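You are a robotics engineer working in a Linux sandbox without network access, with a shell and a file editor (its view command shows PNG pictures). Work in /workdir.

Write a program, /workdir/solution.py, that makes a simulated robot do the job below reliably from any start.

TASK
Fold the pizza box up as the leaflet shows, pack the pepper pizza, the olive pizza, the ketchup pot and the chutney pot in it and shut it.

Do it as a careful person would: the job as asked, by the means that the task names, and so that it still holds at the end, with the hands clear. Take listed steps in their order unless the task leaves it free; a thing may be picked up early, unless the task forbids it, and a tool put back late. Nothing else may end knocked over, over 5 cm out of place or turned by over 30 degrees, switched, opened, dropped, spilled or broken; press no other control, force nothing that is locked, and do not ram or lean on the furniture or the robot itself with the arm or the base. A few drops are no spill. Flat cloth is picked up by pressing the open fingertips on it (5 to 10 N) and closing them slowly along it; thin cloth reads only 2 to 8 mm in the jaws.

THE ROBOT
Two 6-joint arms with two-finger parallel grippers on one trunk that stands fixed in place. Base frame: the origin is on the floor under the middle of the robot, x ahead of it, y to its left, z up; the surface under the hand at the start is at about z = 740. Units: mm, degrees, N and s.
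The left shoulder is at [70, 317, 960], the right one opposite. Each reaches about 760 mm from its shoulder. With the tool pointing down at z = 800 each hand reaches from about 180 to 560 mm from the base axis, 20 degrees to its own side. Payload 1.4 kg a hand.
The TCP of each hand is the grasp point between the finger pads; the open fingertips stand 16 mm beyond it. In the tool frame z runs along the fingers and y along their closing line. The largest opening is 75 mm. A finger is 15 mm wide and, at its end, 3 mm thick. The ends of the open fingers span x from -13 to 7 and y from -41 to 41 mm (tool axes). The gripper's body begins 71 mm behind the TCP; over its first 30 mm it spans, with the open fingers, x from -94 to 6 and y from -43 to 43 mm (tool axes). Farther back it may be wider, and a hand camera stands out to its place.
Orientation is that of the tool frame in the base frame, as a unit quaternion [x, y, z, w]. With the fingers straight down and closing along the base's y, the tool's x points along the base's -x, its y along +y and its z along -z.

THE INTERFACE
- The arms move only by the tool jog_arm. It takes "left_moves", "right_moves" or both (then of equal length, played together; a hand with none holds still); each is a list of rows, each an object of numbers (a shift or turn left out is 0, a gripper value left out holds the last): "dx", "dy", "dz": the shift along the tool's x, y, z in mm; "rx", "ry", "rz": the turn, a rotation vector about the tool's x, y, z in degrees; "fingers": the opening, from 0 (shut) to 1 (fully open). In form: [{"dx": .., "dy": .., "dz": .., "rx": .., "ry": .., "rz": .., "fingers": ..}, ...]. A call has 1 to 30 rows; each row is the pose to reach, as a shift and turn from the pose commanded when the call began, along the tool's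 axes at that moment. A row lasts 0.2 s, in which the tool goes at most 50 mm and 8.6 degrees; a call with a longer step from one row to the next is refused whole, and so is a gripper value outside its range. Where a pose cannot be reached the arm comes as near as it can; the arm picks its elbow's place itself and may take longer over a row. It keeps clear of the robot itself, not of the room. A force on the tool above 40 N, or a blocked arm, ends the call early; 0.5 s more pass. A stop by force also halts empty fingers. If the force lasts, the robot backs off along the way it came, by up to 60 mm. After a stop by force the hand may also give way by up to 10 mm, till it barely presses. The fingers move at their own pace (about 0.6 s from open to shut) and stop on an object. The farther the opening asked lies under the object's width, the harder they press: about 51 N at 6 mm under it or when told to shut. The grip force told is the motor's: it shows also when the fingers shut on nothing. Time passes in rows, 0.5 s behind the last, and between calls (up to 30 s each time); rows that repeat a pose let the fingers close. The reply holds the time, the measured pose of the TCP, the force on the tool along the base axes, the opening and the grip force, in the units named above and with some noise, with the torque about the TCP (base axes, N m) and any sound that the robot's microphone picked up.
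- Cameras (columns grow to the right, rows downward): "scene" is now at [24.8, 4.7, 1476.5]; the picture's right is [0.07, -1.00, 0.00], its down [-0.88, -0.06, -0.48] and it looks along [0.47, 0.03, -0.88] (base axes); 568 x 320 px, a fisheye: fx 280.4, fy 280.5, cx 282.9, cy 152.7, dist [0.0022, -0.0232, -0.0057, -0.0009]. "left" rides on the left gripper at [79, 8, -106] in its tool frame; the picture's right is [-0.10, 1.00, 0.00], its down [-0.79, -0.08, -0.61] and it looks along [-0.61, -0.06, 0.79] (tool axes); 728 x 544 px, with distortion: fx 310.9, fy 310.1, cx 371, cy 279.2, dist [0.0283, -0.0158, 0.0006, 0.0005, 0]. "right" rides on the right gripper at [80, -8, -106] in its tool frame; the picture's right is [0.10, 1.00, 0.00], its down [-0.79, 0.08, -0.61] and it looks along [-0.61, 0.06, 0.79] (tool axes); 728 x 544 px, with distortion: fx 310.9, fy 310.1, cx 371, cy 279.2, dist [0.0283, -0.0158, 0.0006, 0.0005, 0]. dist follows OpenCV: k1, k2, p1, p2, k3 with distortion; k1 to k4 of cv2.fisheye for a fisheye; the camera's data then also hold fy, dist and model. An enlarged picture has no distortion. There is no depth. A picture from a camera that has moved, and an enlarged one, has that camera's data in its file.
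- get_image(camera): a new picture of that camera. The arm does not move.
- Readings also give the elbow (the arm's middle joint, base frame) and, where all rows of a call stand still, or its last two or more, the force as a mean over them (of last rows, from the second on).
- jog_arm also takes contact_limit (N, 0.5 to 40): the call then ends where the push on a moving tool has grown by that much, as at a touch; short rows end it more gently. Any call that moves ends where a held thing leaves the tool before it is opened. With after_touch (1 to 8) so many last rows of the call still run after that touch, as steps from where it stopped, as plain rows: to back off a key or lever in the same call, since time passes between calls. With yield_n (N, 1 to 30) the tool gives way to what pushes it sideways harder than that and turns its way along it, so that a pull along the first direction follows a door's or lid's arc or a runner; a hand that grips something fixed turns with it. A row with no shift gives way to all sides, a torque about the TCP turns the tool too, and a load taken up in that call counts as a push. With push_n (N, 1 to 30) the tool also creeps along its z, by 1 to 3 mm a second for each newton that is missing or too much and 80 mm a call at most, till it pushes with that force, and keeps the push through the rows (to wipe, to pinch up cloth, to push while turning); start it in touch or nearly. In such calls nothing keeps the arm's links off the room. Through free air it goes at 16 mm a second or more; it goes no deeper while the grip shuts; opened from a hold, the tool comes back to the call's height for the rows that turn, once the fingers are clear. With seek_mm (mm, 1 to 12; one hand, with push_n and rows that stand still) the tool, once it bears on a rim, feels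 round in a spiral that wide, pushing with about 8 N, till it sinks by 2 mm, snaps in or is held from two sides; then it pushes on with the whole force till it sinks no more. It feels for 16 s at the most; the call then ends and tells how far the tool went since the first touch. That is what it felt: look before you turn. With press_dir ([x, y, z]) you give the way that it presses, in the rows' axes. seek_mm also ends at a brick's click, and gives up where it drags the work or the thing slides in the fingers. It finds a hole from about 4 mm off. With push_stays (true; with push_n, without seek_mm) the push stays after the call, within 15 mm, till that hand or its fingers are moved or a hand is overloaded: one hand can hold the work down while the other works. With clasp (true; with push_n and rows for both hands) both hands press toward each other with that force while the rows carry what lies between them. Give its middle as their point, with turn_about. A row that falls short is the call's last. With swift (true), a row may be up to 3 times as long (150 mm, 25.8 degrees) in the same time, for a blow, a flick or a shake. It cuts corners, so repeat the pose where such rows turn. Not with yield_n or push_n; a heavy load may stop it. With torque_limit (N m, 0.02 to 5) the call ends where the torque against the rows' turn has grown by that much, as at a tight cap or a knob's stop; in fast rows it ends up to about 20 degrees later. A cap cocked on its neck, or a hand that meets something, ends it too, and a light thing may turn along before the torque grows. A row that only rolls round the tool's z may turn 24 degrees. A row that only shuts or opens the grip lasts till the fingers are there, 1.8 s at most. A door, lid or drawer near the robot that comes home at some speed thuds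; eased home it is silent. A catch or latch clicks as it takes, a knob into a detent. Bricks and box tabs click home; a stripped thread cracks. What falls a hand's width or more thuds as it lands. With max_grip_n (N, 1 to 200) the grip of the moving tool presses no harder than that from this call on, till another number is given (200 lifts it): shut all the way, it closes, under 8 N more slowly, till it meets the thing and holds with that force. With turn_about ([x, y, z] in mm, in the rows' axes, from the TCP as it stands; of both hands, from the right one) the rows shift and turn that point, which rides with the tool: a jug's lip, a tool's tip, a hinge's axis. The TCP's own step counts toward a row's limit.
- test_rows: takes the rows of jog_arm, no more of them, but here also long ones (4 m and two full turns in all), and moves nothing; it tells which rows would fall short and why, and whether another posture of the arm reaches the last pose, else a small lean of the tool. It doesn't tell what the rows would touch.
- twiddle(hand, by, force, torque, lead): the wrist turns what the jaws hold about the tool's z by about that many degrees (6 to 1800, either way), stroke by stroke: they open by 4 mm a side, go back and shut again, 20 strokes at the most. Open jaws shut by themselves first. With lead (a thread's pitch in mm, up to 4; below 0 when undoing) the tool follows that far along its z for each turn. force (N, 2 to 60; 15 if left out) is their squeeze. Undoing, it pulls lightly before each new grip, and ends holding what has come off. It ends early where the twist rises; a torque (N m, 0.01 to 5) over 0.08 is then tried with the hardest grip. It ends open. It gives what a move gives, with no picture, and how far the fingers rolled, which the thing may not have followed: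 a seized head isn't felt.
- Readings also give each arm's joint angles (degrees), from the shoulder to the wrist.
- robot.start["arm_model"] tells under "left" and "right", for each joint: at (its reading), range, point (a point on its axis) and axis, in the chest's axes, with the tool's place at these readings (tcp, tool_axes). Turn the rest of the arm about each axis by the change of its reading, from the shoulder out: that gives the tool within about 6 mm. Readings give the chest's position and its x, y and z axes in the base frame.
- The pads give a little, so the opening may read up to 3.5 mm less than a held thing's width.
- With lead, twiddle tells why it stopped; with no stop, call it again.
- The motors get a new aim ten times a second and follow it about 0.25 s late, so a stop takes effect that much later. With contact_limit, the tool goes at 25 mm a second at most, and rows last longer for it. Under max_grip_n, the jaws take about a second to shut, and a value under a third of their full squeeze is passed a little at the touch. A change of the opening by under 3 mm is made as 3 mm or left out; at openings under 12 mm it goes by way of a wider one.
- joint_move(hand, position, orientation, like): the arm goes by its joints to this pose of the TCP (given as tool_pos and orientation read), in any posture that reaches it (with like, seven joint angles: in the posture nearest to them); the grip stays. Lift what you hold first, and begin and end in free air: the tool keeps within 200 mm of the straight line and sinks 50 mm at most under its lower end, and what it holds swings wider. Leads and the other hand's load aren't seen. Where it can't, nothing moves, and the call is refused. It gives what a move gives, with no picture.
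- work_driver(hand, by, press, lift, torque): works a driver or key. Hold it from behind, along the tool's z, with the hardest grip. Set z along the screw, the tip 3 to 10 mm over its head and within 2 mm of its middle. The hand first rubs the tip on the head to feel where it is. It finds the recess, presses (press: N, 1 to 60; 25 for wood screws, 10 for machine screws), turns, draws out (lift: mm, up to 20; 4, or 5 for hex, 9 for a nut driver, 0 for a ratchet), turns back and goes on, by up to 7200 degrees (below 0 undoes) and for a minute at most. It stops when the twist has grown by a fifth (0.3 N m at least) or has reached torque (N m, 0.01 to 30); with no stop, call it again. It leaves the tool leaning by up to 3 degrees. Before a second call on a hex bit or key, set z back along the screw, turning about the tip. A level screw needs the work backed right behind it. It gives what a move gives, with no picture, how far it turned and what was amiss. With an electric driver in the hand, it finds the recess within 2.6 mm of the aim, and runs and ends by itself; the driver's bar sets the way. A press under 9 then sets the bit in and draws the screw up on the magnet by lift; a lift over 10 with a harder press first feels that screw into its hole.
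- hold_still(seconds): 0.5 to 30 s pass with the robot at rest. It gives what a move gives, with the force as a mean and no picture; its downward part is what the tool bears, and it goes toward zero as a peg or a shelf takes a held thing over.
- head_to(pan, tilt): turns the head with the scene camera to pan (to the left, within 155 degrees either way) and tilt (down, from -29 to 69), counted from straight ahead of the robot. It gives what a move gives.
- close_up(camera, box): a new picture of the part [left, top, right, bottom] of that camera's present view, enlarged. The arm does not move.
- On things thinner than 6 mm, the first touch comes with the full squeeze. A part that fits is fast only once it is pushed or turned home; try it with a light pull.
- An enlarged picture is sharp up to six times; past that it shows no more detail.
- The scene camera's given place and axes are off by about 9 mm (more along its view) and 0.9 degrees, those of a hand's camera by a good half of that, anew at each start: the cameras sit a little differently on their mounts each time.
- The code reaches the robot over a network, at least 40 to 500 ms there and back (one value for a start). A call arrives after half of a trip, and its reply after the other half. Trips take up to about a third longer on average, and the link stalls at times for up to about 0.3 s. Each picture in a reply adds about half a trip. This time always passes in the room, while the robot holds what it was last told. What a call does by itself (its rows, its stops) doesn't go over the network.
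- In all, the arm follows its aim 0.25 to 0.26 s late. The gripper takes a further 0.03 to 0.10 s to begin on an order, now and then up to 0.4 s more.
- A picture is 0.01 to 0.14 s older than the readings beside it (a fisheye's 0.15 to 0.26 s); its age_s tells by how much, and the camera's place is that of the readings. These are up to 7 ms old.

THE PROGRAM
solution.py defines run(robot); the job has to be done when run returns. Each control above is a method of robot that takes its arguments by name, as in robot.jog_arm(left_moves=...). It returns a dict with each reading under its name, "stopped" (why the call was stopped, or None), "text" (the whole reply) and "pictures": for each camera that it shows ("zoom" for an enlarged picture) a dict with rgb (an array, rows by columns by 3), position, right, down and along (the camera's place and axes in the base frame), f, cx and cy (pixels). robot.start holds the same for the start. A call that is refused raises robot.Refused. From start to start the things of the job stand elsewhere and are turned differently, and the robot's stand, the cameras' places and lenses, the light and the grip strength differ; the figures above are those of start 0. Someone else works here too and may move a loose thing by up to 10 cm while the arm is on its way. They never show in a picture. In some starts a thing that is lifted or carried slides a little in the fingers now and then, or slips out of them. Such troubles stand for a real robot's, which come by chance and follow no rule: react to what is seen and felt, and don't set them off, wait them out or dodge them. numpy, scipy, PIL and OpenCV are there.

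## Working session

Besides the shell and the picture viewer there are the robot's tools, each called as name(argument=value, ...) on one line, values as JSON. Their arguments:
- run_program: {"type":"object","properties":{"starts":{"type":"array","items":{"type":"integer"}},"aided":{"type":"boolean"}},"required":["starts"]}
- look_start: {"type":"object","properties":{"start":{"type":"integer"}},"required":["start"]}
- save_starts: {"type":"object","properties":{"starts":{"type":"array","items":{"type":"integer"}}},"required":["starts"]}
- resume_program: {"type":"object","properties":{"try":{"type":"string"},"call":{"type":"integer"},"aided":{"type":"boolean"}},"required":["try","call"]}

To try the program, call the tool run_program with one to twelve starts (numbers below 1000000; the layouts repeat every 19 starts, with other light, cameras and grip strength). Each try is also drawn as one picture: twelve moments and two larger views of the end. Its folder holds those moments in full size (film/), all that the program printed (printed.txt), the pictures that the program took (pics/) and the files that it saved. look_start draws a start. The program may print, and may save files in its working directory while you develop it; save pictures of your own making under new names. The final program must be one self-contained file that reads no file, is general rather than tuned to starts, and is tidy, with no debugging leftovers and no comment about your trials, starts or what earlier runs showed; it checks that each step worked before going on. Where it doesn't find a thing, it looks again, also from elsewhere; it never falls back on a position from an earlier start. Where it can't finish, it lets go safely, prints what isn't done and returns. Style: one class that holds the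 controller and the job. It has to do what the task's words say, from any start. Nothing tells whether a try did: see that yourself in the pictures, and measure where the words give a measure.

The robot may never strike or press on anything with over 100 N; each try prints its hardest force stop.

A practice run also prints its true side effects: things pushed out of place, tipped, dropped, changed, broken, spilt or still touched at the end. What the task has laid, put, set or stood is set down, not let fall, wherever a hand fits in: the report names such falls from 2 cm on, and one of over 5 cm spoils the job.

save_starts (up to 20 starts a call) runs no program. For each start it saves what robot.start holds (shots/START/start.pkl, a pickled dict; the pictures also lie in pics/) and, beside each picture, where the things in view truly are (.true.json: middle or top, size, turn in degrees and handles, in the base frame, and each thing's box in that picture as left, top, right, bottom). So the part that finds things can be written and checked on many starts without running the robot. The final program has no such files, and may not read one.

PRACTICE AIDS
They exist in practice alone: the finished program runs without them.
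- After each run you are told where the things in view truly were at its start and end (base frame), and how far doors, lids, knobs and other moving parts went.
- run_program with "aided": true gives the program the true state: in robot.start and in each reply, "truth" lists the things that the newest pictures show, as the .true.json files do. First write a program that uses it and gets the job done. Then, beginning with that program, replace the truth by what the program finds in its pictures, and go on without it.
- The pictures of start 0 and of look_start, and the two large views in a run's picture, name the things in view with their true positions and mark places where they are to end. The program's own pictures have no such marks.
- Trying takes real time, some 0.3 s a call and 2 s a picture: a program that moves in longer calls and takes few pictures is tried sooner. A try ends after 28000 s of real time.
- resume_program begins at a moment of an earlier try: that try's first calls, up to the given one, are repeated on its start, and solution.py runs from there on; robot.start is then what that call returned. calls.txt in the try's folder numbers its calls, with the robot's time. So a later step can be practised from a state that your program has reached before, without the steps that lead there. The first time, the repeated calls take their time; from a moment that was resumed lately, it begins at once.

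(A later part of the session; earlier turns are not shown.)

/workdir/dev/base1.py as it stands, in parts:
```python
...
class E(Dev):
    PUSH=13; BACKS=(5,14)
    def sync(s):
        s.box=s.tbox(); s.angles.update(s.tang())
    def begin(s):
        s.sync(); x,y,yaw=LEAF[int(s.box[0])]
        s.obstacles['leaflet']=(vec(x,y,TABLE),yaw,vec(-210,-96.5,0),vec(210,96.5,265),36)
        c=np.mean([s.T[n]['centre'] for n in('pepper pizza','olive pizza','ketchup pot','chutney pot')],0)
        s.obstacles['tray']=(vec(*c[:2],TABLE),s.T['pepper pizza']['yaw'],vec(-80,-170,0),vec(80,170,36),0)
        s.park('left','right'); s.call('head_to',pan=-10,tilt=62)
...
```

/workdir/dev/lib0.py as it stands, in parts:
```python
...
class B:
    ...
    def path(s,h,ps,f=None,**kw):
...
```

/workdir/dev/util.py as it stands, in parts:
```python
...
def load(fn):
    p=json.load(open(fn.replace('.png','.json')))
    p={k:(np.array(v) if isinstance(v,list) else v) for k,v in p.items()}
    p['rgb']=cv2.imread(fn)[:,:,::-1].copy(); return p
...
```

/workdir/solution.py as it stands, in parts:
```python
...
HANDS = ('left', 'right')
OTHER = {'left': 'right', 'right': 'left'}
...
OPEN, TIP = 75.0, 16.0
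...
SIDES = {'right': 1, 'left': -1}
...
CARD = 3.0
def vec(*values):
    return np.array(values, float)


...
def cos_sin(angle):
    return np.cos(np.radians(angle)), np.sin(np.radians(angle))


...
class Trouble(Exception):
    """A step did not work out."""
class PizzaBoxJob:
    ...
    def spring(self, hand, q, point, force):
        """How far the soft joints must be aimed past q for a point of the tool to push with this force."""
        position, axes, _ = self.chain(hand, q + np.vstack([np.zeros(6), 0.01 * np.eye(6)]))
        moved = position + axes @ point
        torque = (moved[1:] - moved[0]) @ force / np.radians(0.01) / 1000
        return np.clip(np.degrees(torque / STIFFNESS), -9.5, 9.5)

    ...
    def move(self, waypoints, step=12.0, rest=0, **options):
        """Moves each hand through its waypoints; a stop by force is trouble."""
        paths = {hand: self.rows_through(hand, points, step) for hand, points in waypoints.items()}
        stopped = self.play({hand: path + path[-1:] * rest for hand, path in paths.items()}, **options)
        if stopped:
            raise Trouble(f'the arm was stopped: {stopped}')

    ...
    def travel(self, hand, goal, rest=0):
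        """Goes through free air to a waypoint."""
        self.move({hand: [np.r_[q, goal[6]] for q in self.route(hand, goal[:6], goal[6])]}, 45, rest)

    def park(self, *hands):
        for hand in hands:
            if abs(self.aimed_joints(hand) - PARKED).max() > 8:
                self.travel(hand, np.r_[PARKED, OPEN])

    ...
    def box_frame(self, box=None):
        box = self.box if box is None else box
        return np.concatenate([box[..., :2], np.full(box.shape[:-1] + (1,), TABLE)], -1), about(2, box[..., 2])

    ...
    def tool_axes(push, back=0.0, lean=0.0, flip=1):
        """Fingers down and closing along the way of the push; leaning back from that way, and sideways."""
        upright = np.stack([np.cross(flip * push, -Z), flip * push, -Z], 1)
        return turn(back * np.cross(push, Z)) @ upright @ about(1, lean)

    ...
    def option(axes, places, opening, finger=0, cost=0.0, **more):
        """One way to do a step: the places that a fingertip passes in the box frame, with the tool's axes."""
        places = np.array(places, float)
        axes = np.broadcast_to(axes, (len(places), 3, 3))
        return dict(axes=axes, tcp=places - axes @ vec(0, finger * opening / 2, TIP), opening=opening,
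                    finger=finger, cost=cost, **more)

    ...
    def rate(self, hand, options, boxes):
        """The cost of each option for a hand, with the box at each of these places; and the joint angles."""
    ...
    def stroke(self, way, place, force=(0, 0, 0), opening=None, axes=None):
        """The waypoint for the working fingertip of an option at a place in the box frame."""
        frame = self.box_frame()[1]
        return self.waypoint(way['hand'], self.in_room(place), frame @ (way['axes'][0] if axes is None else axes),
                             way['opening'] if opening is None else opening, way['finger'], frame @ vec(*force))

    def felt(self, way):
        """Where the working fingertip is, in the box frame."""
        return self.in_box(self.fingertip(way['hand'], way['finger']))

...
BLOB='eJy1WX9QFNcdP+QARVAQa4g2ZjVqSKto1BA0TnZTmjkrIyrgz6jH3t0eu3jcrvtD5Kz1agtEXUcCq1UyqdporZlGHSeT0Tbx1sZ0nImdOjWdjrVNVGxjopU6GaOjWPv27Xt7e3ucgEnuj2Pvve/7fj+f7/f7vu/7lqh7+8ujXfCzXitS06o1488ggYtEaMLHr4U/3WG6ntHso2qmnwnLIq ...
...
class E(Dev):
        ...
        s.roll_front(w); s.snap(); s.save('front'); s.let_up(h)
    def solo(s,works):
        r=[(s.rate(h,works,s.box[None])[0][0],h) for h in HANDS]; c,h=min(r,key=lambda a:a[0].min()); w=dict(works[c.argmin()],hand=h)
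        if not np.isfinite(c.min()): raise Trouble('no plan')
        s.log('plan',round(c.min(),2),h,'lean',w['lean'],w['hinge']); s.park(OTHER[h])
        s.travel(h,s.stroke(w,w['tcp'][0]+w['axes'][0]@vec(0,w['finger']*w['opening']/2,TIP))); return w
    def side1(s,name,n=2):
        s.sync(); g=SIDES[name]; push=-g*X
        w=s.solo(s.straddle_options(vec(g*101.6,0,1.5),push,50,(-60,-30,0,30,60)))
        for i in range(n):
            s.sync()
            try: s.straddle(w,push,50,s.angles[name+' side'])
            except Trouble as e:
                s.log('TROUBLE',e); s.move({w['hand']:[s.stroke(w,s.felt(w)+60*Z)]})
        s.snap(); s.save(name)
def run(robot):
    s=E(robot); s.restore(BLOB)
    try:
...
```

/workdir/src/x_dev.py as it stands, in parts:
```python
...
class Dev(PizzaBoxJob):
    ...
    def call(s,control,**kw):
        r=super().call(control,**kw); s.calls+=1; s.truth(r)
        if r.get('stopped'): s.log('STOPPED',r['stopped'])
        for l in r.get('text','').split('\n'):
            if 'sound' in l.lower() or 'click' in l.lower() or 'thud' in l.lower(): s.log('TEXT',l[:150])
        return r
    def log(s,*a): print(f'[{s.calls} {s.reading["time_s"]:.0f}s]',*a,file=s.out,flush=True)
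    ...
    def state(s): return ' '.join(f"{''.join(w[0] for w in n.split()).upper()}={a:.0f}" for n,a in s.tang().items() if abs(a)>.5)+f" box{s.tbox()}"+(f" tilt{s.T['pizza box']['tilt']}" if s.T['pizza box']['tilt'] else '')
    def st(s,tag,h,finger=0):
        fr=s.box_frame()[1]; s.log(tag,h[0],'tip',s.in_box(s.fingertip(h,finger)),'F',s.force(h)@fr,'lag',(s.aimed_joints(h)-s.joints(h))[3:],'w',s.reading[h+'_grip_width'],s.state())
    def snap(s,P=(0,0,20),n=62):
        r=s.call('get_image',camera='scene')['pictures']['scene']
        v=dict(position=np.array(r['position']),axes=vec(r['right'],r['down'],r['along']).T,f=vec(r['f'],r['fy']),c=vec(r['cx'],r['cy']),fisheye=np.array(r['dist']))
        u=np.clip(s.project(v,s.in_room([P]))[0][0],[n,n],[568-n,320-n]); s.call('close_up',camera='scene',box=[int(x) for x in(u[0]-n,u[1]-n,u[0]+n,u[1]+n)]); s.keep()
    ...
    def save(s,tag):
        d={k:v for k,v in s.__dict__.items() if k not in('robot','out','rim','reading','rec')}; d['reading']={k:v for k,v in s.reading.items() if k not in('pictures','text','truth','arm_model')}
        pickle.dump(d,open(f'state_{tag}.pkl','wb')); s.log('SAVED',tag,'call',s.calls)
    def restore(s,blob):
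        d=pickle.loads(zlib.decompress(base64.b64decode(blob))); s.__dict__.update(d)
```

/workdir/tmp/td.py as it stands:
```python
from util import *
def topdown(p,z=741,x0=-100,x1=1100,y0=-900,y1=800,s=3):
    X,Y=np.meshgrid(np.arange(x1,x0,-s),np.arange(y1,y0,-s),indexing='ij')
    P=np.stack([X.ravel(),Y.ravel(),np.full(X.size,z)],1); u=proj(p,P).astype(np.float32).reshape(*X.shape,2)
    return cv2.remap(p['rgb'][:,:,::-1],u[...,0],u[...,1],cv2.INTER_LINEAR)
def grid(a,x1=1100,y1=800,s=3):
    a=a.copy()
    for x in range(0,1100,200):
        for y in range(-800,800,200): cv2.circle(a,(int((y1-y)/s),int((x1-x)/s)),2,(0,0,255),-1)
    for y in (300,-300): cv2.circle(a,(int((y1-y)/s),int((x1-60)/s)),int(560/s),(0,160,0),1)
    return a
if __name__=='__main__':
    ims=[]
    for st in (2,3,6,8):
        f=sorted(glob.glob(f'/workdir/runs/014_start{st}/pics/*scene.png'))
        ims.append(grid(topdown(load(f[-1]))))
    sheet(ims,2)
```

View /workdir/runs/016_start8/film.png

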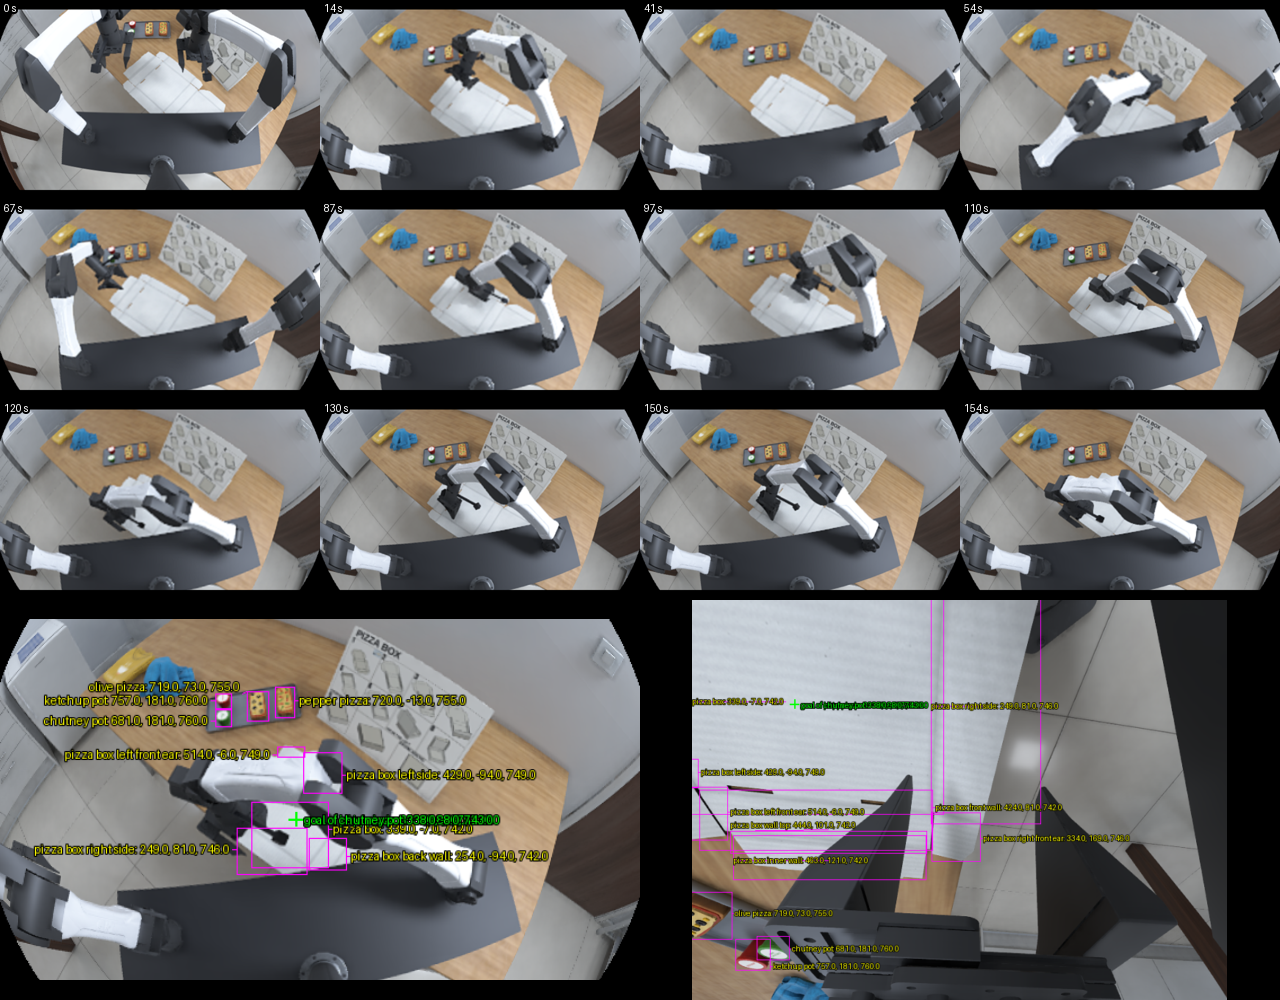

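```bash
cd /workdir && sed -n 1,200p runs/016_start8/log.txt | cut -c1-190 | head -48; ls tmp pics; python -c "
import json
d=json.load(open('shots/0/pics/000_scene.true.json'))
for t in d['things']: print(t)
"
```

```text
[30 71s] plan 0.0 right lean 0 [-101.6   60.     1.5]
[33 79s] down r tip [-83.5  58.1   2.2] F [2.4 5.  9.3] lag [-1.9 -0.1 -0.4] w 75.1  box[340.  -9. 137.]
[33 79s]    B r tip [-158.6   58.5   -0.3] F [2.4 5.  9.3] lag [-1.9 -0.1 -0.4] w 75.1  box[340.  -9. 137.]
[35 82s] squeeze r tip [-83.8  58.    0.5] F [-1.5  2.6 23.4] lag [-5.3  1.6 -0.1] w 67.5  box[340. -10. 137.]
[35 82s]    B r tip [-151.2   57.9   -2.4] F [-1.5  2.6 23.4] lag [-5.3  1.6 -0.1] w 67.5  box[340. -10. 137.]
[36 83s] tilt 4 exp 6 r tip [-84.   58.4   0.8] F [-2.2 -2.2 23. ] lag [-4.7  1.7  0.5] w 67.2 LS=9 box[340. -10. 137.]
[36 83s]    B r tip [-151.1   58.4    5.4] F [-2.2 -2.2 23. ] lag [-4.7  1.7  0.5] w 67.2 LS=9 box[340. -10. 137.]
[37 84s] tilt 10 exp 14 r tip [-83.8  58.5   0.8] F [-1.8  0.2 22.8] lag [-3.7  0.2  1.2] w 66.4 LS=17 box[340. -10. 137.]
[37 84s]    B r tip [-149.3   58.5   11.8] F [-1.8  0.2 22.8] lag [-3.7  0.2  1.2] w 66.4 LS=17 box[340. -10. 137.]
[38 86s] tilt 18 exp 25 r tip [-85.9  58.8   1.1] F [-2.5  2.5 20.8] lag [-3.5 -2.5  2.2] w 61.8 LS=27 box[340.  -9. 137.]
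[38 86s]    B r tip [-144.8   58.5   19.7] F [-2.5  2.5 20.8] lag [-3.5 -2.5  2.2] w 61.8 LS=27 box[340.  -9. 137.]
[39 87s] tilt 26 exp 36 r tip [-89.2  57.9   1.8] F [-0.3  4.  14.8] lag [-3.1 -3.2  2.3] w 36.7 LS=8 box[341. -10. 137.]
[39 87s]    B r tip [-122.8   58.1   16.5] F [-0.3  4.  14.8] lag [-3.1 -3.2  2.3] w 36.7 LS=8 box[341. -10. 137.]
[40 89s] tilt 35 exp 48 r tip [-93.   56.5   2.6] F [-1.   0.9  8.9] lag [-2.3 -2.9  1.7] w 0.0 LS=8 box[342. -11. 137.]
[40 89s]    B r tip [-93.   56.5   2.6] F [-1.   0.9  8.9] lag [-2.3 -2.9  1.7] w 0.0 LS=8 box[342. -11. 137.]
[41 91s] tilt 40 exp 55 r tip [-92.5  56.4   2.7] F [-2.7  2.1  8.5] lag [-2.3 -3.4  2.3] w 0.0 LS=8 box[342. -11. 137.]
[41 91s]    B r tip [-92.5  56.4   2.7] F [-2.7  2.1  8.5] lag [-2.3 -3.4  2.3] w 0.0 LS=8 box[342. -11. 137.]
[44 95s] rest r tip [-84.7  56.2  58.1] F [ 1.  -1.2 -4.3] lag [ 1.1 -0.5 -0.8] w 75.1 LS=8 box[341.  -9. 137.]
[46 98s] down r tip [-82.8  58.1   1.9] F [0.3 0.3 8.6] lag [-1.4  0.1 -0.3] w 74.8 LS=8 box[341.  -9. 137.]
[46 98s]    B r tip [-157.6   58.6    2. ] F [0.3 0.3 8.6] lag [-1.4  0.1 -0.3] w 74.8 LS=8 box[341.  -9. 137.]
[48 100s] squeeze r tip [-81.9  57.8   0.6] F [-0.6  0.5 24.8] lag [-5.2  1.7  0.1] w 68.3 LS=8 box[341.  -9. 137.]
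[48 100s]    B r tip [-150.2   57.9   -0.4] F [-0.6  0.5 24.8] lag [-5.2  1.7  0.1] w 68.3 LS=8 box[341.  -9. 137.]
[49 102s] tilt 4 exp 12 r tip [-82.1  57.9   0.7] F [-2.2 -2.2 23.1] lag [-4.6  2.3  0.5] w 67.8 LS=13 box[341.  -9. 137.]
[49 102s]    B r tip [-149.8   58.     4.6] F [-2.2 -2.2 23.1] lag [-4.6  2.3  0.5] w 67.8 LS=13 box[341.  -9. 137.]
[50 103s] tilt 10 exp 20 r tip [-81.9  58.1   0.8] F [-1.1 -1.  22.8] lag [-4.   0.2  1. ] w 67.2 LS=22 box[341.  -9. 137.]
[50 103s]    B r tip [-148.1   58.2   11.8] F [-1.1 -1.  22.8] lag [-4.   0.2  1. ] w 67.2 LS=22 box[341.  -9. 137.]
[51 105s] tilt 18 exp 31 r tip [-87.3  57.9   1.4] F [-2.   0.5 19. ] lag [-3.2 -2.9  2. ] w 57.8 LS=30 box[339.  -7. 137.]
[51 105s]    B r tip [-142.3   57.8   19.2] F [-2.   0.5 19. ] lag [-3.2 -2.9  2. ] w 57.8 LS=30 box[339.  -7. 137.]
[52 107s] tilt 26 exp 42 r tip [-93.1  57.3   2.1] F [-6.   0.3 15.1] lag [-2.4 -5.4  3.4] w 46.2 LS=30 box[335.  -3. 137.]
[52 107s]    B r tip [-134.7   57.1   22.3] F [-6.   0.3 15.1] lag [-2.4 -5.4  3.4] w 46.2 LS=30 box[335.  -3. 137.]
[53 108s] tilt 35 exp 54 r tip [-90.9  57.1   2.3] F [-5.7 -2.6 16.9] lag [-3.  -7.6  4.5] w 46.2 LS=38 box[334.  -2. 137.]
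[53 108s]    B r tip [-129.1   57.    28.3] F [-5.7 -2.6 16.9] lag [-3.  -7.6  4.5] w 46.2 LS=38 box[334.  -2. 137.]
[54 109s] tilt 40 exp 61 r tip [-89.9  57.    2.1] F [-7.   2.5 15.7] lag [-3.2 -8.6  4.9] w 46.2 LS=43 box[333.  -1. 137.]
[54 109s]    B r tip [-125.5   56.9   31.5] F [-7.   2.5 15.7] lag [-3.2 -8.6  4.9] w 46.2 LS=43 box[333.  -1. 137.]
[57 113s] rest r tip [-83.9  56.8  57.7] F [-0.2 -1.1 -3.1] lag [ 0.8 -0.4 -0.6] w 75.1 LS=18 box[333.  -1. 137.]
[59 113s] SAVED left call 59
[59 113s] plan 0.2 right lean 0 [101.6 -30.    1.5]
[62 118s] down r tip [ 81.9 -30.5   3.9] F [ 2.6 -7.2 12.1] lag [-1.9 -0.8  0.3] w 74.8 LS=18 box[333.  -1. 137.]
[62 118s]    B r tip [156.7 -30.1   0.4] F [ 2.6 -7.2 12.1] lag [-1.9 -0.8  0.3] w 74.8 LS=18 box[333.  -1. 137.]
[64 121s] squeeze r tip [ 81.8 -30.2   2.1] F [ 3.8 -3.5 24.1] lag [-4.8 -2.3  0.1] w 68.6 LS=18 box[333.  -1. 137.]
[64 121s]    B r tip [150.3 -30.1  -1.2] F [ 3.8 -3.5 24.1] lag [-4.8 -2.3  0.1] w 68.6 LS=18 box[333.  -1. 137.]
[65 122s] tilt 4 exp 6 r tip [ 82.2 -30.1   2.3] F [ 2.5 -2.8 23.6] lag [-5.3 -2.3 -0.4] w 68.3 LS=18 RS=9 box[333.  -1. 137.]
[65 122s]    B r tip [150.4 -29.9   6.5] F [ 2.5 -2.8 23.6] lag [-5.3 -2.3 -0.4] w 68.3 LS=18 RS=9 box[333.  -1. 137.]
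[66 123s] tilt 10 exp 14 r tip [ 81.9 -29.9   2.6] F [ 2.9 -2.7 23.5] lag [-4.7 -0.7 -1.2] w 67.8 LS=18 RS=15 box[333.  -1. 137.]
[66 123s]    B r tip [148.8 -29.8  13.3] F [ 2.9 -2.7 23.5] lag [-4.7 -0.7 -1.2] w 67.8 LS=18 RS=15 box[333.  -1. 137.]
[67 125s] tilt 18 exp 25 r tip [ 85.  -30.3   2.6] F [ 0.7  3.9 24. ] lag [-3.7  2.9 -1.8] w 60.2 LS=18 RS=7 box[333.  -1. 137.]
[67 125s]    B r tip [142.2 -30.4  21.3] F [ 0.7  3.9 24. ] lag [-3.7  2.9 -1.8] w 60.2 LS=18 RS=7 box[333.  -1. 137.]
[68 127s] tilt 26 exp 36 r tip [ 89.5 -30.4   3.5] F [-0.2 -3.9 17.1] lag [-3.1  3.2 -2.2] w 31.9 LS=18 RS=7 box[332.   0. 137.]
pics:

tmp:
a.png
b.png
blank.png
cal.py
fake.py
fk
k.py
k2.py
lf.py
m.py
pnp.pkl
pnp.py
tab.py
td.py
td2.py
tips.py
util.py
v.py
{'name': 'pizza box', 'centre': [340.0, 123.0, 741.0], 'size': [203.0, 193.0, 3.0], 'yaw': -179.0, 'tilt': 0, 'foot_top_z': [740.0, 743.0], 'box': [216, 143, 287, 210]}
{'name': 'pepper pizza', 'centre': [505.0, 614.0, 755.0], 'size': [114.0, 52.0, 22.0], 'yaw': -40.0, 'tilt': 0, 'foot_top_z': [744.0, 765.0], 'box': [113, 108, 142, 135]}
{'name': 'pizza box inside', 'top': [340.0, 122.0, 743.0], 'size': [176.0, 156.0], 'yaw': -179.0}
{'name': 'olive pizza', 'centre': [452.0, 547.0, 755.0], 'size': [114.0, 52.0, 22.0], 'yaw': -36.0, 'tilt': 0, 'foot_top_z': [744.0, 765.0], 'box': [123, 119, 153, 149]}
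{'name': 'ketchup pot', 'centre': [355.0, 486.0, 760.0], 'size': [46.0, 46.0, 32.0], 'yaw': -38.0, 'tilt': 0, 'foot_top_z': [744.0, 776.0], 'box': [135, 151, 150, 166]}
{'name': 'chutney pot', 'centre': [415.0, 439.0, 760.0], 'size': [46.0, 46.0, 32.0], 'yaw': -38.0, 'tilt': 0, 'foot_top_z': [744.0, 776.0], 'box': [152, 135, 167, 151]}
{'name': 'pizza box right back ear', 'centre': [215.0, 0.0, 741.0], 'handles': [[220.0, -22.0, 741.0]], 'moves': 'turns', 'axis': [-1.0, -0.02, 0.0], 'pivot': [214.0, 28.0, 741.0], 'now': 0.0, 'shut_open': [90.0, 0.0], 'box': [282, 211, 304, 227]}
{'name': 'pizza box back wall', 'centre': [342.0, 1.0, 741.0], 'moves': 'turns', 'axis': [-1.0, -0.02, 0.0], 'pivot': [341.0, 27.0, 741.0], 'now': -0.0, 'shut_open': [90.0, 0.0], 'box': [284, 154, 303, 211]}
{'name': 'pizza box right side', 'centre': [213.0, 121.0, 741.0], 'moves': 'turns', 'axis': [-0.02, 1.0, 0.0], 'pivot': [238.0, 121.0, 741.0], 'now': 0.0, 'shut_open': [90.0, 0.0], 'box': [214, 206, 283, 227]}
{'name': 'pizza box right lid wing', 'centre': [227.0, -121.0, 741.0], 'handles': [[213.0, -132.0, 741.0]], 'moves': 'turns', 'axis': [-0.02, 1.0, 0.0], 'pivot': [247.0, -117.0, 741.0], 'now': 0.0, 'shut_open': [90.0, 0.0], 'box': [304, 207, 364, 226]}
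{'name': 'pizza box lid', 'centre': [344.0, -115.0, 741.0], 'moves': 'turns', 'axis': [-1.0, -0.02, 0.0], 'pivot': [342.0, -23.0, 741.0], 'now': 0.0, 'shut_open': [90.0, 0.0], 'box': [303, 149, 367, 212]}
{'name': 'pizza box left back ear', 'centre': [468.0, 4.0, 741.0], 'handles': [[459.0, -17.0, 741.0]], 'moves': 'turns', 'axis': [-1.0, -0.02, 0.0], 'pivot': [468.0, 32.0, 741.0], 'now': 0.0, 'shut_open': [90.0, 0.0]}
{'name': 'pizza box left side', 'centre': [466.0, 126.0, 741.0], 'moves': 'turns', 'axis': [0.02, -1.0, 0.0], 'pivot': [441.0, 125.0, 741.0], 'now': 0.0, 'shut_open': [90.0, 0.0], 'box': [226, 130, 262, 145]}
{'name': 'pizza box left lid wing', 'centre': [461.0, -116.0, 741.0], 'handles': [[475.0, -127.0, 741.0]], 'moves': 'turns', 'axis': [0.02, -1.0, 0.0], 'pivot': [441.0, -113.0, 741.0], 'now': 0.0, 'shut_open': [90.0, 0.0], 'box': [324, 137, 360, 150]}
{'name': 'pizza box right front ear', 'centre': [211.0, 243.0, 741.0], 'handles': [[215.0, 266.0, 741.0]], 'moves': 'turns', 'axis': [1.0, 0.02, 0.0], 'pivot': [211.0, 214.0, 741.0], 'now': -0.0, 'shut_open': [90.0, 0.0], 'box': [194, 205, 217, 221]}
{'name': 'pizza box front wall', 'centre': [337.0, 245.0, 741.0], 'moves': 'turns', 'axis': [1.0, 0.02, 0.0], 'pivot': [338.0, 220.0, 741.0], 'now': -0.0, 'shut_open': [90.0, 0.0], 'box': [198, 142, 227, 206]}
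```

```bash
cd /workdir && cat tmp/lf.py; ls runs/002_start0/pics runs/014_start8/pics | head -70
```

```text
from td import *
for st in (3,8):
    f=sorted(glob.glob(f'/workdir/runs/014_start{st}/pics/*scene.png')); out=pickle.load(open(f'/workdir/runs/014_start{st}/out.pkl','rb'))
    print(st,{n:(t['centre'],t.get('yaw')) for n,t in out[-1][3].items() if 'leaflet' in n or 'tray' in n})
for st in (2,6):
    out=pickle.load(open(f'/workdir/runs/014_start{st}/out.pkl','rb')); print(st,{n:(t['centre'],t.get('yaw')) for n,t in out[-1][3].items() if 'leaflet' in n or 'tray' in n})
runs/002_start0/pics:
000_left.json
000_left.png
000_right.json
000_right.png
000_scene.json
000_scene.png
003_scene.json
003_scene.png
004_zoom.json
004_zoom.png
005_zoom.json
005_zoom.png
006_zoom.json
006_zoom.png
007_zoom.json
007_zoom.png
008_zoom.json
008_zoom.png

runs/014_start8/pics:
000_left.json
000_left.png
000_right.json
000_right.png
000_scene.json
000_scene.png
006_scene.json
006_scene.png
009_scene.json
009_scene.png
012_scene.json
012_scene.png
013_zoom.json
013_zoom.png
014_zoom.json
014_zoom.png
015_zoom.json
015_zoom.png
019_right.json
019_right.png
020_scene.json
020_scene.png
021_zoom.json
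021_zoom.png
026_right.json
026_right.png
031_right.json
031_right.png
036_right.json
036_right.png
041_right.json
041_right.png
048_left.json
048_left.png
049_zoom.json
049_zoom.png
053_left.json
053_left.png
058_left.json
058_left.png
064_left.json
064_left.png
069_left.json
069_left.png
```

View /workdir/tmp/blank.png

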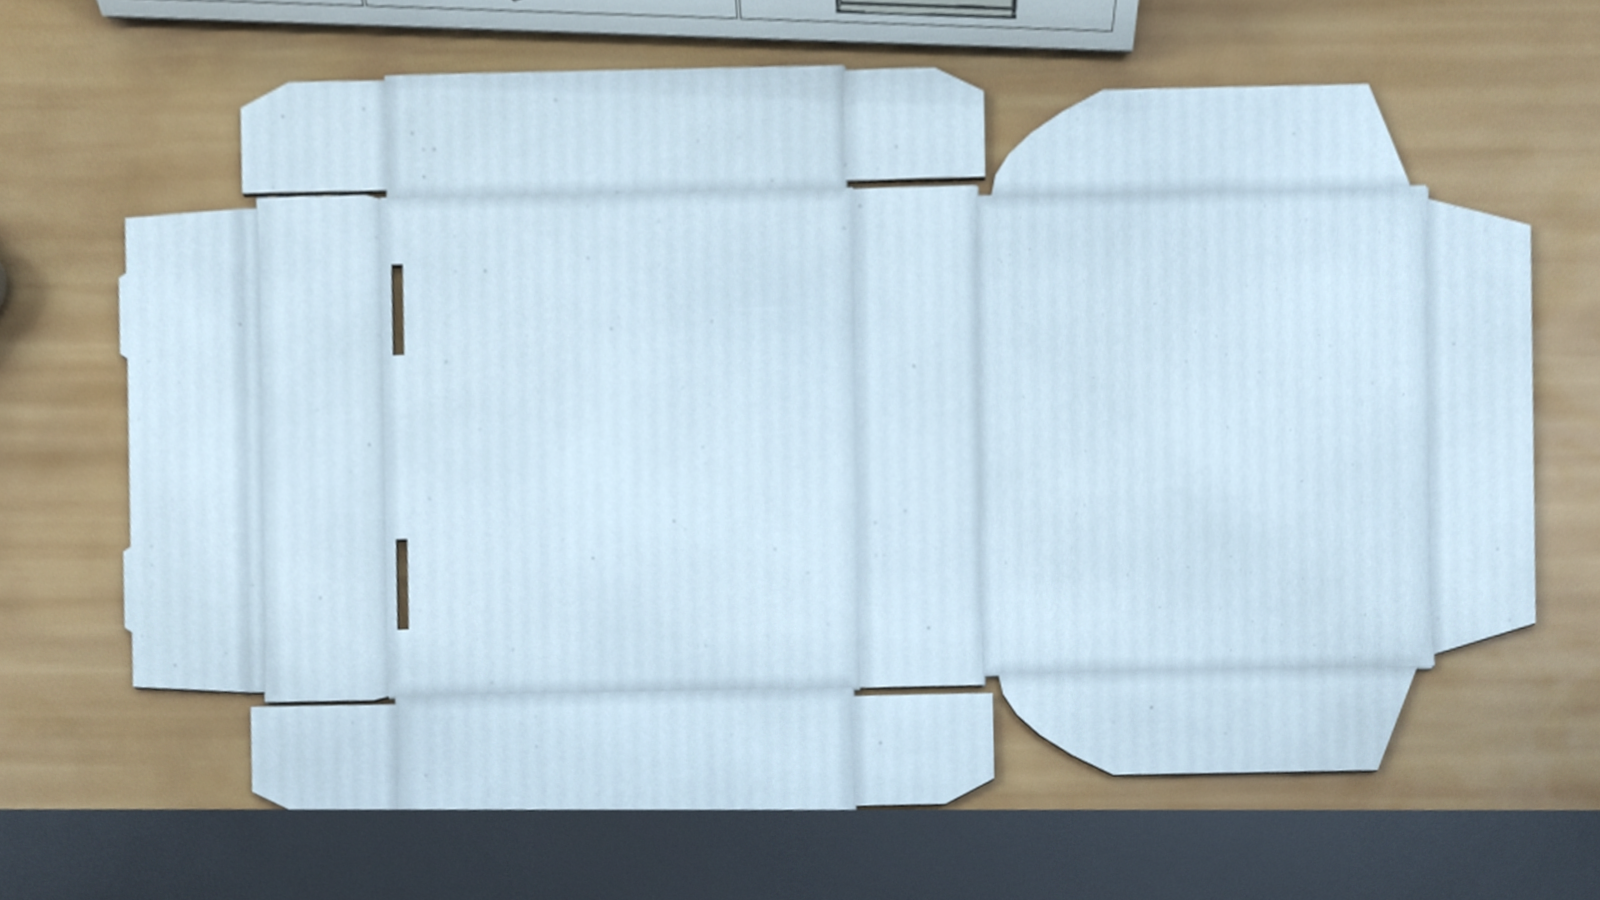

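```bash
cd /workdir
cat > src/f_straddle.py <<'E'

    def straddle_options(self, name):
        """Ways to fold a panel with one hand: one finger pins its parent down, the other takes its edge."""
        hinge, push, width, shifts = self.crease_of(name)
        options = []
        for shift, lean, flip in itertools.product(shifts, (-30, -15, 0, 15, 30), (1, -1)):
            middle = hinge + shift * np.cross(push, Z)
            near, far = middle + (OPEN - 6 - width) * push, middle + (width + 6) * push
            axes = [self.tool_axes(push, -tilt, lean, flip) for tilt in (0, 0, 20, self.TILT, self.TILT)]
            options.append(self.option(axes, [near + 65 * Z, near, near, near, far], OPEN, flip, (lean / 45) ** 2,
                                       hinge=middle, push=push, width=width, lean=lean, flip=flip))
        return options

    @staticmethod
    def crease_of(name):
        """A flat panel's crease, the way from its edge to the crease, its width and places along it."""
        if name == 'flap':
            return vec(0, 329.5, CARD / 2), -Y, 41.9, (-45, 0, 45)
        sign = SIDES[name.split()[0]]
        if name.endswith('wing'):
            return vec(sign * 97.1, 252, CARD / 2), -sign * X, 42.2, (-32, 0, 32)
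        return vec(sign * 101.6, 0, CARD / 2), -sign * X, 49.9, (-60, -30, 0, 30, 60)

    def span(self, width, foothold, depth, angle):
        """The tool's tilt and opening at which the outer finger holds a panel at this angle, its edge so deep in the jaws."""
        c, s = cos_sin(angle)
        ahead, up = foothold + width * c + CARD / 2 * s, width * s - CARD / 2 * c - CARD / 2
        tilt = min(np.degrees(np.arctan2(up, ahead) - np.arcsin(min(depth / np.hypot(ahead, up), 1))), self.TILT)
        if angle - tilt < 90 and angle < 90 + self.TILT:
            return tilt, np.dot((ahead, up), cos_sin(tilt))
        radius = min((foothold * cos_sin(self.TILT)[1] + CARD) / max(cos_sin(angle - self.TILT)[1], 0.1), width - 12)
        ahead, up = foothold + radius * c + CARD / 2 * s, radius * s - CARD / 2 * c - CARD / 2
        return np.degrees(np.arctan2(up, ahead)), np.hypot(ahead, up)

    def straddle(self, way, angle, goal, dwell=0):
        hand, flip, push, width = way['hand'], way['flip'], way['push'], way['width']
        frame = self.box_frame()[1]
        c, s = cos_sin(angle)
        foothold = min(OPEN - 6 - width * c, width + 7)
        foot = way['hinge'] + foothold * push + (CARD / 2 + 6 * abs(cos_sin(way['lean'])[1])) * Z
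        depth = min(width * s, max(width - foothold * cos_sin(self.TILT)[1], 12))

        def pose(place, tilt, opening, press, lift, asked):
            axes = self.tool_axes(push, -tilt, way['lean'], flip)
            row = self.stroke(way, place, -press * Z, opening, axes)
            q = self.stroke(way, place, opening=opening, axes=axes)[:6]
            row[:6] += self.spring(hand, q, vec(0, -flip * opening / 2, TIP), frame @ axes @ (-lift * Z))
            return np.r_[row[:6], asked]

        tilt, opening = self.span(width, foothold, depth, angle)
        lift = -3 if angle < 6 else 0
        self.move({hand: [pose(foot + 10 * Z, tilt, OPEN, 0, 0, OPEN)]}, 25)
        self.move({hand: [pose(foot, tilt, OPEN, 7, lift, OPEN)]}, 4, rest=1)
        foot = self.felt(way)
        self.move({hand: [pose(foot, tilt, OPEN, 24, lift, OPEN), pose(foot, tilt, opening, 26, lift, opening - 6)]}, 4, rest=3, max_grip_n=self.SQUEEZE)
        self.st(f'squeeze d{foothold:.0f} h{depth:.0f} t{tilt:.0f} w{opening:.0f}', hand, flip); self.st('   B', hand, -flip)
        slack = self.reading[hand + '_grip_width'] - opening
        reached = angle
        while reached < goal:
            rows = []
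            for _ in range(3):
                reached = min(reached + 4 + reached / 30, goal)
                tilt, opening = self.span(width, foothold, depth, reached)
                steep = np.clip((reached - tilt - 45) / 30, 0, 1)
                opening += slack * (1 - steep)
                rows.append(pose(foot, tilt, opening, self.PRESS, 3 * (1 - steep), opening - 6 + 4.5 * steep))
                if tilt >= self.TILT and reached - tilt < 55:
                    goal = reached
            self.move({hand: rows}, 6, max_grip_n=self.SQUEEZE + 5 * steep)
            self.st(f'to {reached:.0f} t{tilt:.0f} w{opening:.0f}', hand, flip); self.st('   B', hand, -flip)
            if abs(self.reading[hand + '_grip_width'] - opening) > 4.5:
                break
        if dwell:
            self.call('hold_still', seconds=dwell); self.st('dwell', hand, flip)
        w = self.reading[hand + '_grip_width']
        back = [pose(foot, max(tilt, 25 * steep), o, p, 0, o) for o, p in ((min(w + 8, OPEN), 20), ((w + OPEN) / 2, 15), (OPEN, 10))]
        self.move({hand: back + [pose(foot + 8 * Z, max(tilt, 25 * steep), OPEN, 0, 0, OPEN)]}, 8, max_grip_n=200)
        self.st('rest', hand, flip)
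E
python - <<'E'
import re
s=open('/workdir/src/x_dev.py').read()
s=s.replace("'w',s.reading[h+'_grip_width'],s.state())","'w',s.reading[h+'_grip_width'],'g',s.reading[h+'_gripper_force'],s.state())")
open('/workdir/src/x_dev.py','w').write(s)
s=open('/workdir/dev/base1.py').read()
s=s.replace("PUSH=13; BACKS=(5,14)","PUSH=13; BACKS=(5,14); TILT=38; SQUEEZE=12; PRESS=31")
s+='''    def solo(s,works):
        r=[(s.rate(h,works,s.box[None])[0][0],h) for h in HANDS]; c,h=min(r,key=lambda a:a[0].min()); w=dict(works[c.argmin()],hand=h)
        if not np.isfinite(c.min()): raise Trouble('no plan')
        s.log('plan',round(c.min(),2),h,'lean',w.get('lean'),w.get('hinge')); s.park(OTHER[h])
        s.travel(h,s.stroke(w,w['tcp'][0]+w['axes'][0]@vec(0,w['finger']*w['opening']/2,TIP))); return w
    def panel(s,name,goal,enough,n=4,dwell=0):
        s.sync(); w=s.solo(s.straddle_options(name))
        for i in range(n):
            s.sync()
            if s.angles[name]>=enough: break
            try: s.straddle(w,s.angles[name],goal,dwell)
            except Trouble as e:
                s.log('TROUBLE',e); s.move({w['hand']:[s.stroke(w,s.felt(w)+10*Z)]})
        s.move({w['hand']:[s.stroke(w,s.felt(w)+60*Z,axes=w['axes'][2])]})
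        s.snap(); s.save(name.replace(' ','_'))
'''
open('/workdir/dev/base1.py','w').write(s)
E
cat > dev/g1.py <<'E'
def run(robot):
    s=E(robot); s.restore(BLOB)
    try:
        s.panel('left side',140,66); s.panel('right side',140,66,dwell=10)
    except Trouble as e: print('TROUBLE',e)
    print(s.state())
E
cat > mk.sh <<'E'
#!/bin/bash
# mk.sh experiment.py [state.pkl] : builds a development solution.py
cd /workdir; cat src/[a-w]_*.py src/x_dev.py dev/base1.py > solution.py
if [ -n "$2" ]; then python -c "
import base64,zlib,sys; print('BLOB=%r'%base64.b64encode(zlib.compress(open('$2','rb').read())).decode())" >> solution.py; else echo "BLOB=None" >> solution.py; fi
cat $1 >> solution.py; python -m py_compile solution.py
E
./mk.sh dev/g1.py runs/015_start8/state_cal.pkl && python - <<'E'
import sys; sys.path.insert(0,'/workdir')
import solution as S, numpy as np
class O(S.PizzaBoxJob):
    TILT=38
    def __init__(s): pass
o=O()
for w,a0 in((50,0),(50,21),(50,35),(50,65),(42,0),(42,27),(42,85)):
    c,s=S.cos_sin(a0); d=min(69-w*c,w+7); h=min(w*s,max(w-d*S.cos_sin(38)[1],12))
    print(w,a0,'d',round(d),'h',round(h),[(a,)+tuple(int(round(x)) for x in o.span(w,d,h,a)) for a in range(a0,181,15)])
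E
```

```text
50 0 d 19 h 0 [(0, -2, 69), (15, 8, 68), (30, 19, 67), (45, 31, 64), (60, 38, 61), (75, 38, 55), (90, 38, 46), (105, 38, 35), (120, 38, 22), (135, 46, 14), (150, 52, 10), (165, 71, 5), (180, 180, 5)]
50 21 d 22 h 18 [(21, -2, 69), (36, 8, 67), (51, 18, 63), (66, 28, 59), (81, 38, 54), (96, 38, 44), (111, 38, 33), (126, 38, 20), (141, 47, 14), (156, 54, 9), (171, 91, 4)]
50 35 d 28 h 29 [(35, -2, 69), (50, 6, 65), (65, 15, 60), (80, 23, 54), (95, 31, 46), (110, 38, 38), (125, 38, 25), (140, 45, 18), (155, 50, 12), (170, 73, 5)]
50 65 d 48 h 21 [(65, 17, 80), (80, 23, 72), (95, 29, 63), (110, 34, 52), (125, 36, 40), (140, 42, 31), (155, 45, 22), (170, 32, 13)]
42 0 d 27 h 0 [(0, -2, 69), (15, 7, 68), (30, 16, 67), (45, 25, 64), (60, 35, 60), (75, 38, 55), (90, 38, 47), (105, 38, 38), (120, 38, 28), (135, 44, 20), (150, 48, 14), (165, 60, 7), (180, 180, 3)]
42 27 d 32 h 19 [(27, -2, 69), (42, 6, 66), (57, 13, 62), (72, 21, 57), (87, 28, 50), (102, 35, 43), (117, 38, 33), (132, 43, 24), (147, 45, 18), (162, 53, 10), (177, 43, 2)]
42 85 d 49 h 12 [(85, 26, 66), (100, 31, 58), (115, 35, 48), (130, 36, 38), (145, 34, 30), (160, 25, 24), (175, 8, 19)]
```

```bash
cd /workdir && python - <<'E'
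s=open('/workdir/src/f_straddle.py').read()
s=s.replace("""        foothold = min(OPEN - 6 - width * c, width + 7)
        foot = way['hinge'] + foothold * push + (CARD / 2 + 6 * abs(cos_sin(way['lean'])[1])) * Z
        depth = min(width * s, max(width - foothold * cos_sin(self.TILT)[1], 12))
""","""        for foothold in np.arange(width + 7, 0, -0.5):
            depth = min(width * s, max(width - foothold * cos_sin(self.TILT)[1], 12))
            if self.span(width, foothold, depth, angle)[1] < OPEN - 6:
                break
        foot = way['hinge'] + foothold * push + (CARD / 2 + 6 * abs(cos_sin(way['lean'])[1])) * Z
""")
s=s.replace("if tilt >= self.TILT and reached - tilt < 55:","if tilt >= self.TILT and reached - tilt < 55 or tilt > self.TILT + 7:")
open('/workdir/src/f_straddle.py','w').write(s)
E
./mk.sh dev/g1.py runs/015_start8/state_cal.pkl && python tmp/fake.py 8
```

```text
[30 71s] plan 0.0 right lean 0 [-101.6   60.     1.5]
[71 172s] plan 0.0 right lean 0 [101.6 -30.    1.5]
[116 349s] SAVED right_side call 116
 box[340.  -9. 137.]
```

resume_program(try="015_start8", call=30, aided=true)

```text
start 8: the program ran to its end; ended at 213 s after 62 calls; force stops 0; side effects: none; picture: runs/017_start8/film.png
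truly, at the start (base frame, mm): pizza box middle [340.0, -9.0, 741.0], turned 137.0 degrees; pepper pizza middle [720.0, -13.0, 755.0], turned 178.0 degrees; pizza box inside top [338.0, -10.0, 743.0], turned 137.0 degrees; olive pizza middle [719.0, 73.0, 755.0], turned -178.0 degrees; ketchup pot middle [757.0, 181.0, 760.0], turned -180.0 degrees; chutney pot middle [681.0, 181.0, 760.0], turned -180.0 degrees; pizza box back wall middle [256.0, -98.0, 741.0], turned to -0.0 degrees (shut 90.0, open 0.0); pizza box left back ear middle [349.0, -184.0, 741.0], turned to 0.0 degrees (shut 90.0, open 0.0); pizza box left side middle [432.0, -96.0, 741.0], turned to 0.0 degrees (shut 90.0, open 0.0); pizza box lid middle [177.0, -183.0, 741.0], turned to 0.0 degrees (shut 90.0, open 0.0); pizza box left lid wing middle [259.0, -265.0, 741.0], turned to 0.0 degrees (shut 90.0, open 0.0); pizza box right front ear middle [331.0, 167.0, 741.0], turned to -0.0 degrees (shut 90.0, open 0.0); pizza box right back ear middle [164.0, -11.0, 741.0], turned to 0.0 degrees (shut 90.0, open 0.0); pizza box right side middle [247.0, 77.0, 741.0], turned to 0.0 degrees (shut 90.0, open 0.0); pizza box right lid wing middle [89.0, -106.0, 741.0], turned to 0.0 degrees (shut 90.0, open 0.0); box leaflet middle [530.0, -304.0, 873.0], turned -144.0 degrees
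truly, at the end (base frame, mm): pizza box middle [341.0, -10.0, 742.0], turned 136.0 degrees; pepper pizza middle [720.0, -13.0, 755.0], turned 178.0 degrees; pizza box inside top [340.0, -12.0, 743.0], turned 136.0 degrees; olive pizza middle [719.0, 73.0, 755.0], turned -178.0 degrees; ketchup pot middle [757.0, 181.0, 760.0], turned -180.0 degrees; chutney pot middle [681.0, 181.0, 760.0], turned -180.0 degrees; pizza box right side middle [265.0, 62.0, 766.0], turned to 81.1 degrees (shut 90.0, open 0.0); pizza box right front ear middle [349.0, 151.0, 766.0], turned to -0.8 degrees (shut 90.0, open 0.0); pizza box front wall middle [425.0, 78.0, 742.0], turned to 0.0 degrees (shut 90.0, open 0.0); pizza box right back ear middle [181.0, -25.0, 766.0], turned to -0.8 degrees (shut 90.0, open 0.0); pizza box wall top middle [445.0, 98.0, 742.0], turned to -0.0 degrees (shut 90.0, open 0.0); pizza box inner wall middle [464.0, 119.0, 742.0], turned to -0.0 degrees (shut 90.0, open 0.0); pizza box back wall middle [257.0, -98.0, 741.0], turned to -0.0 degrees (shut 90.0, open 0.0); pizza box left side middle [429.0, -94.0, 756.0], turned to 36.0 degrees (shut 90.0, open 0.0); pizza box left front ear middle [514.0, -6.0, 756.0], turned to -0.0 degrees (shut 90.0, open 0.0); pizza box right lid wing middle [90.0, -105.0, 742.0], turned to 0.0 degrees (shut 90.0, open 0.0)
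truly, parts that move: pizza box back wall turns from 90 (shut) to 0 (open) degrees: -0 at the start, -0 to -0 on the way, -0 at the end; pizza box left back ear turns from 90 (shut) to 0 (open) degrees: 0 at the start, 0 to 0 on the way, 0 at the end; pizza box left side turns from 90 (shut) to 0 (open) degrees: 0 at the start, 0 to 77.1 on the way, 36 at the end; pizza box lid turns from 90 (shut) to 0 (open) degrees: 0 at the start, -0.1 to 0 on the way, -0 at the end; pizza box left lid wing turns from 90 (shut) to 0 (open) degrees: 0 at the start, 0 to 0 on the way, 0 at the end; pizza box right front ear turns from 90 (shut) to 0 (open) degrees: -0 at the start, -4.7 to 0.1 on the way, -0.8 at the end; pizza box right back ear turns from 90 (shut) to 0 (open) degrees: 0 at the start, -4.7 to 0.1 on the way, -0.8 at the end; pizza box right side turns from 90 (shut) to 0 (open) degrees: 0 at the start, 0 to 136.8 on the way, 81.1 at the end
LS=36 RFE=-1 RBE=-1 RS=81 box[341. -10. 136.]
```

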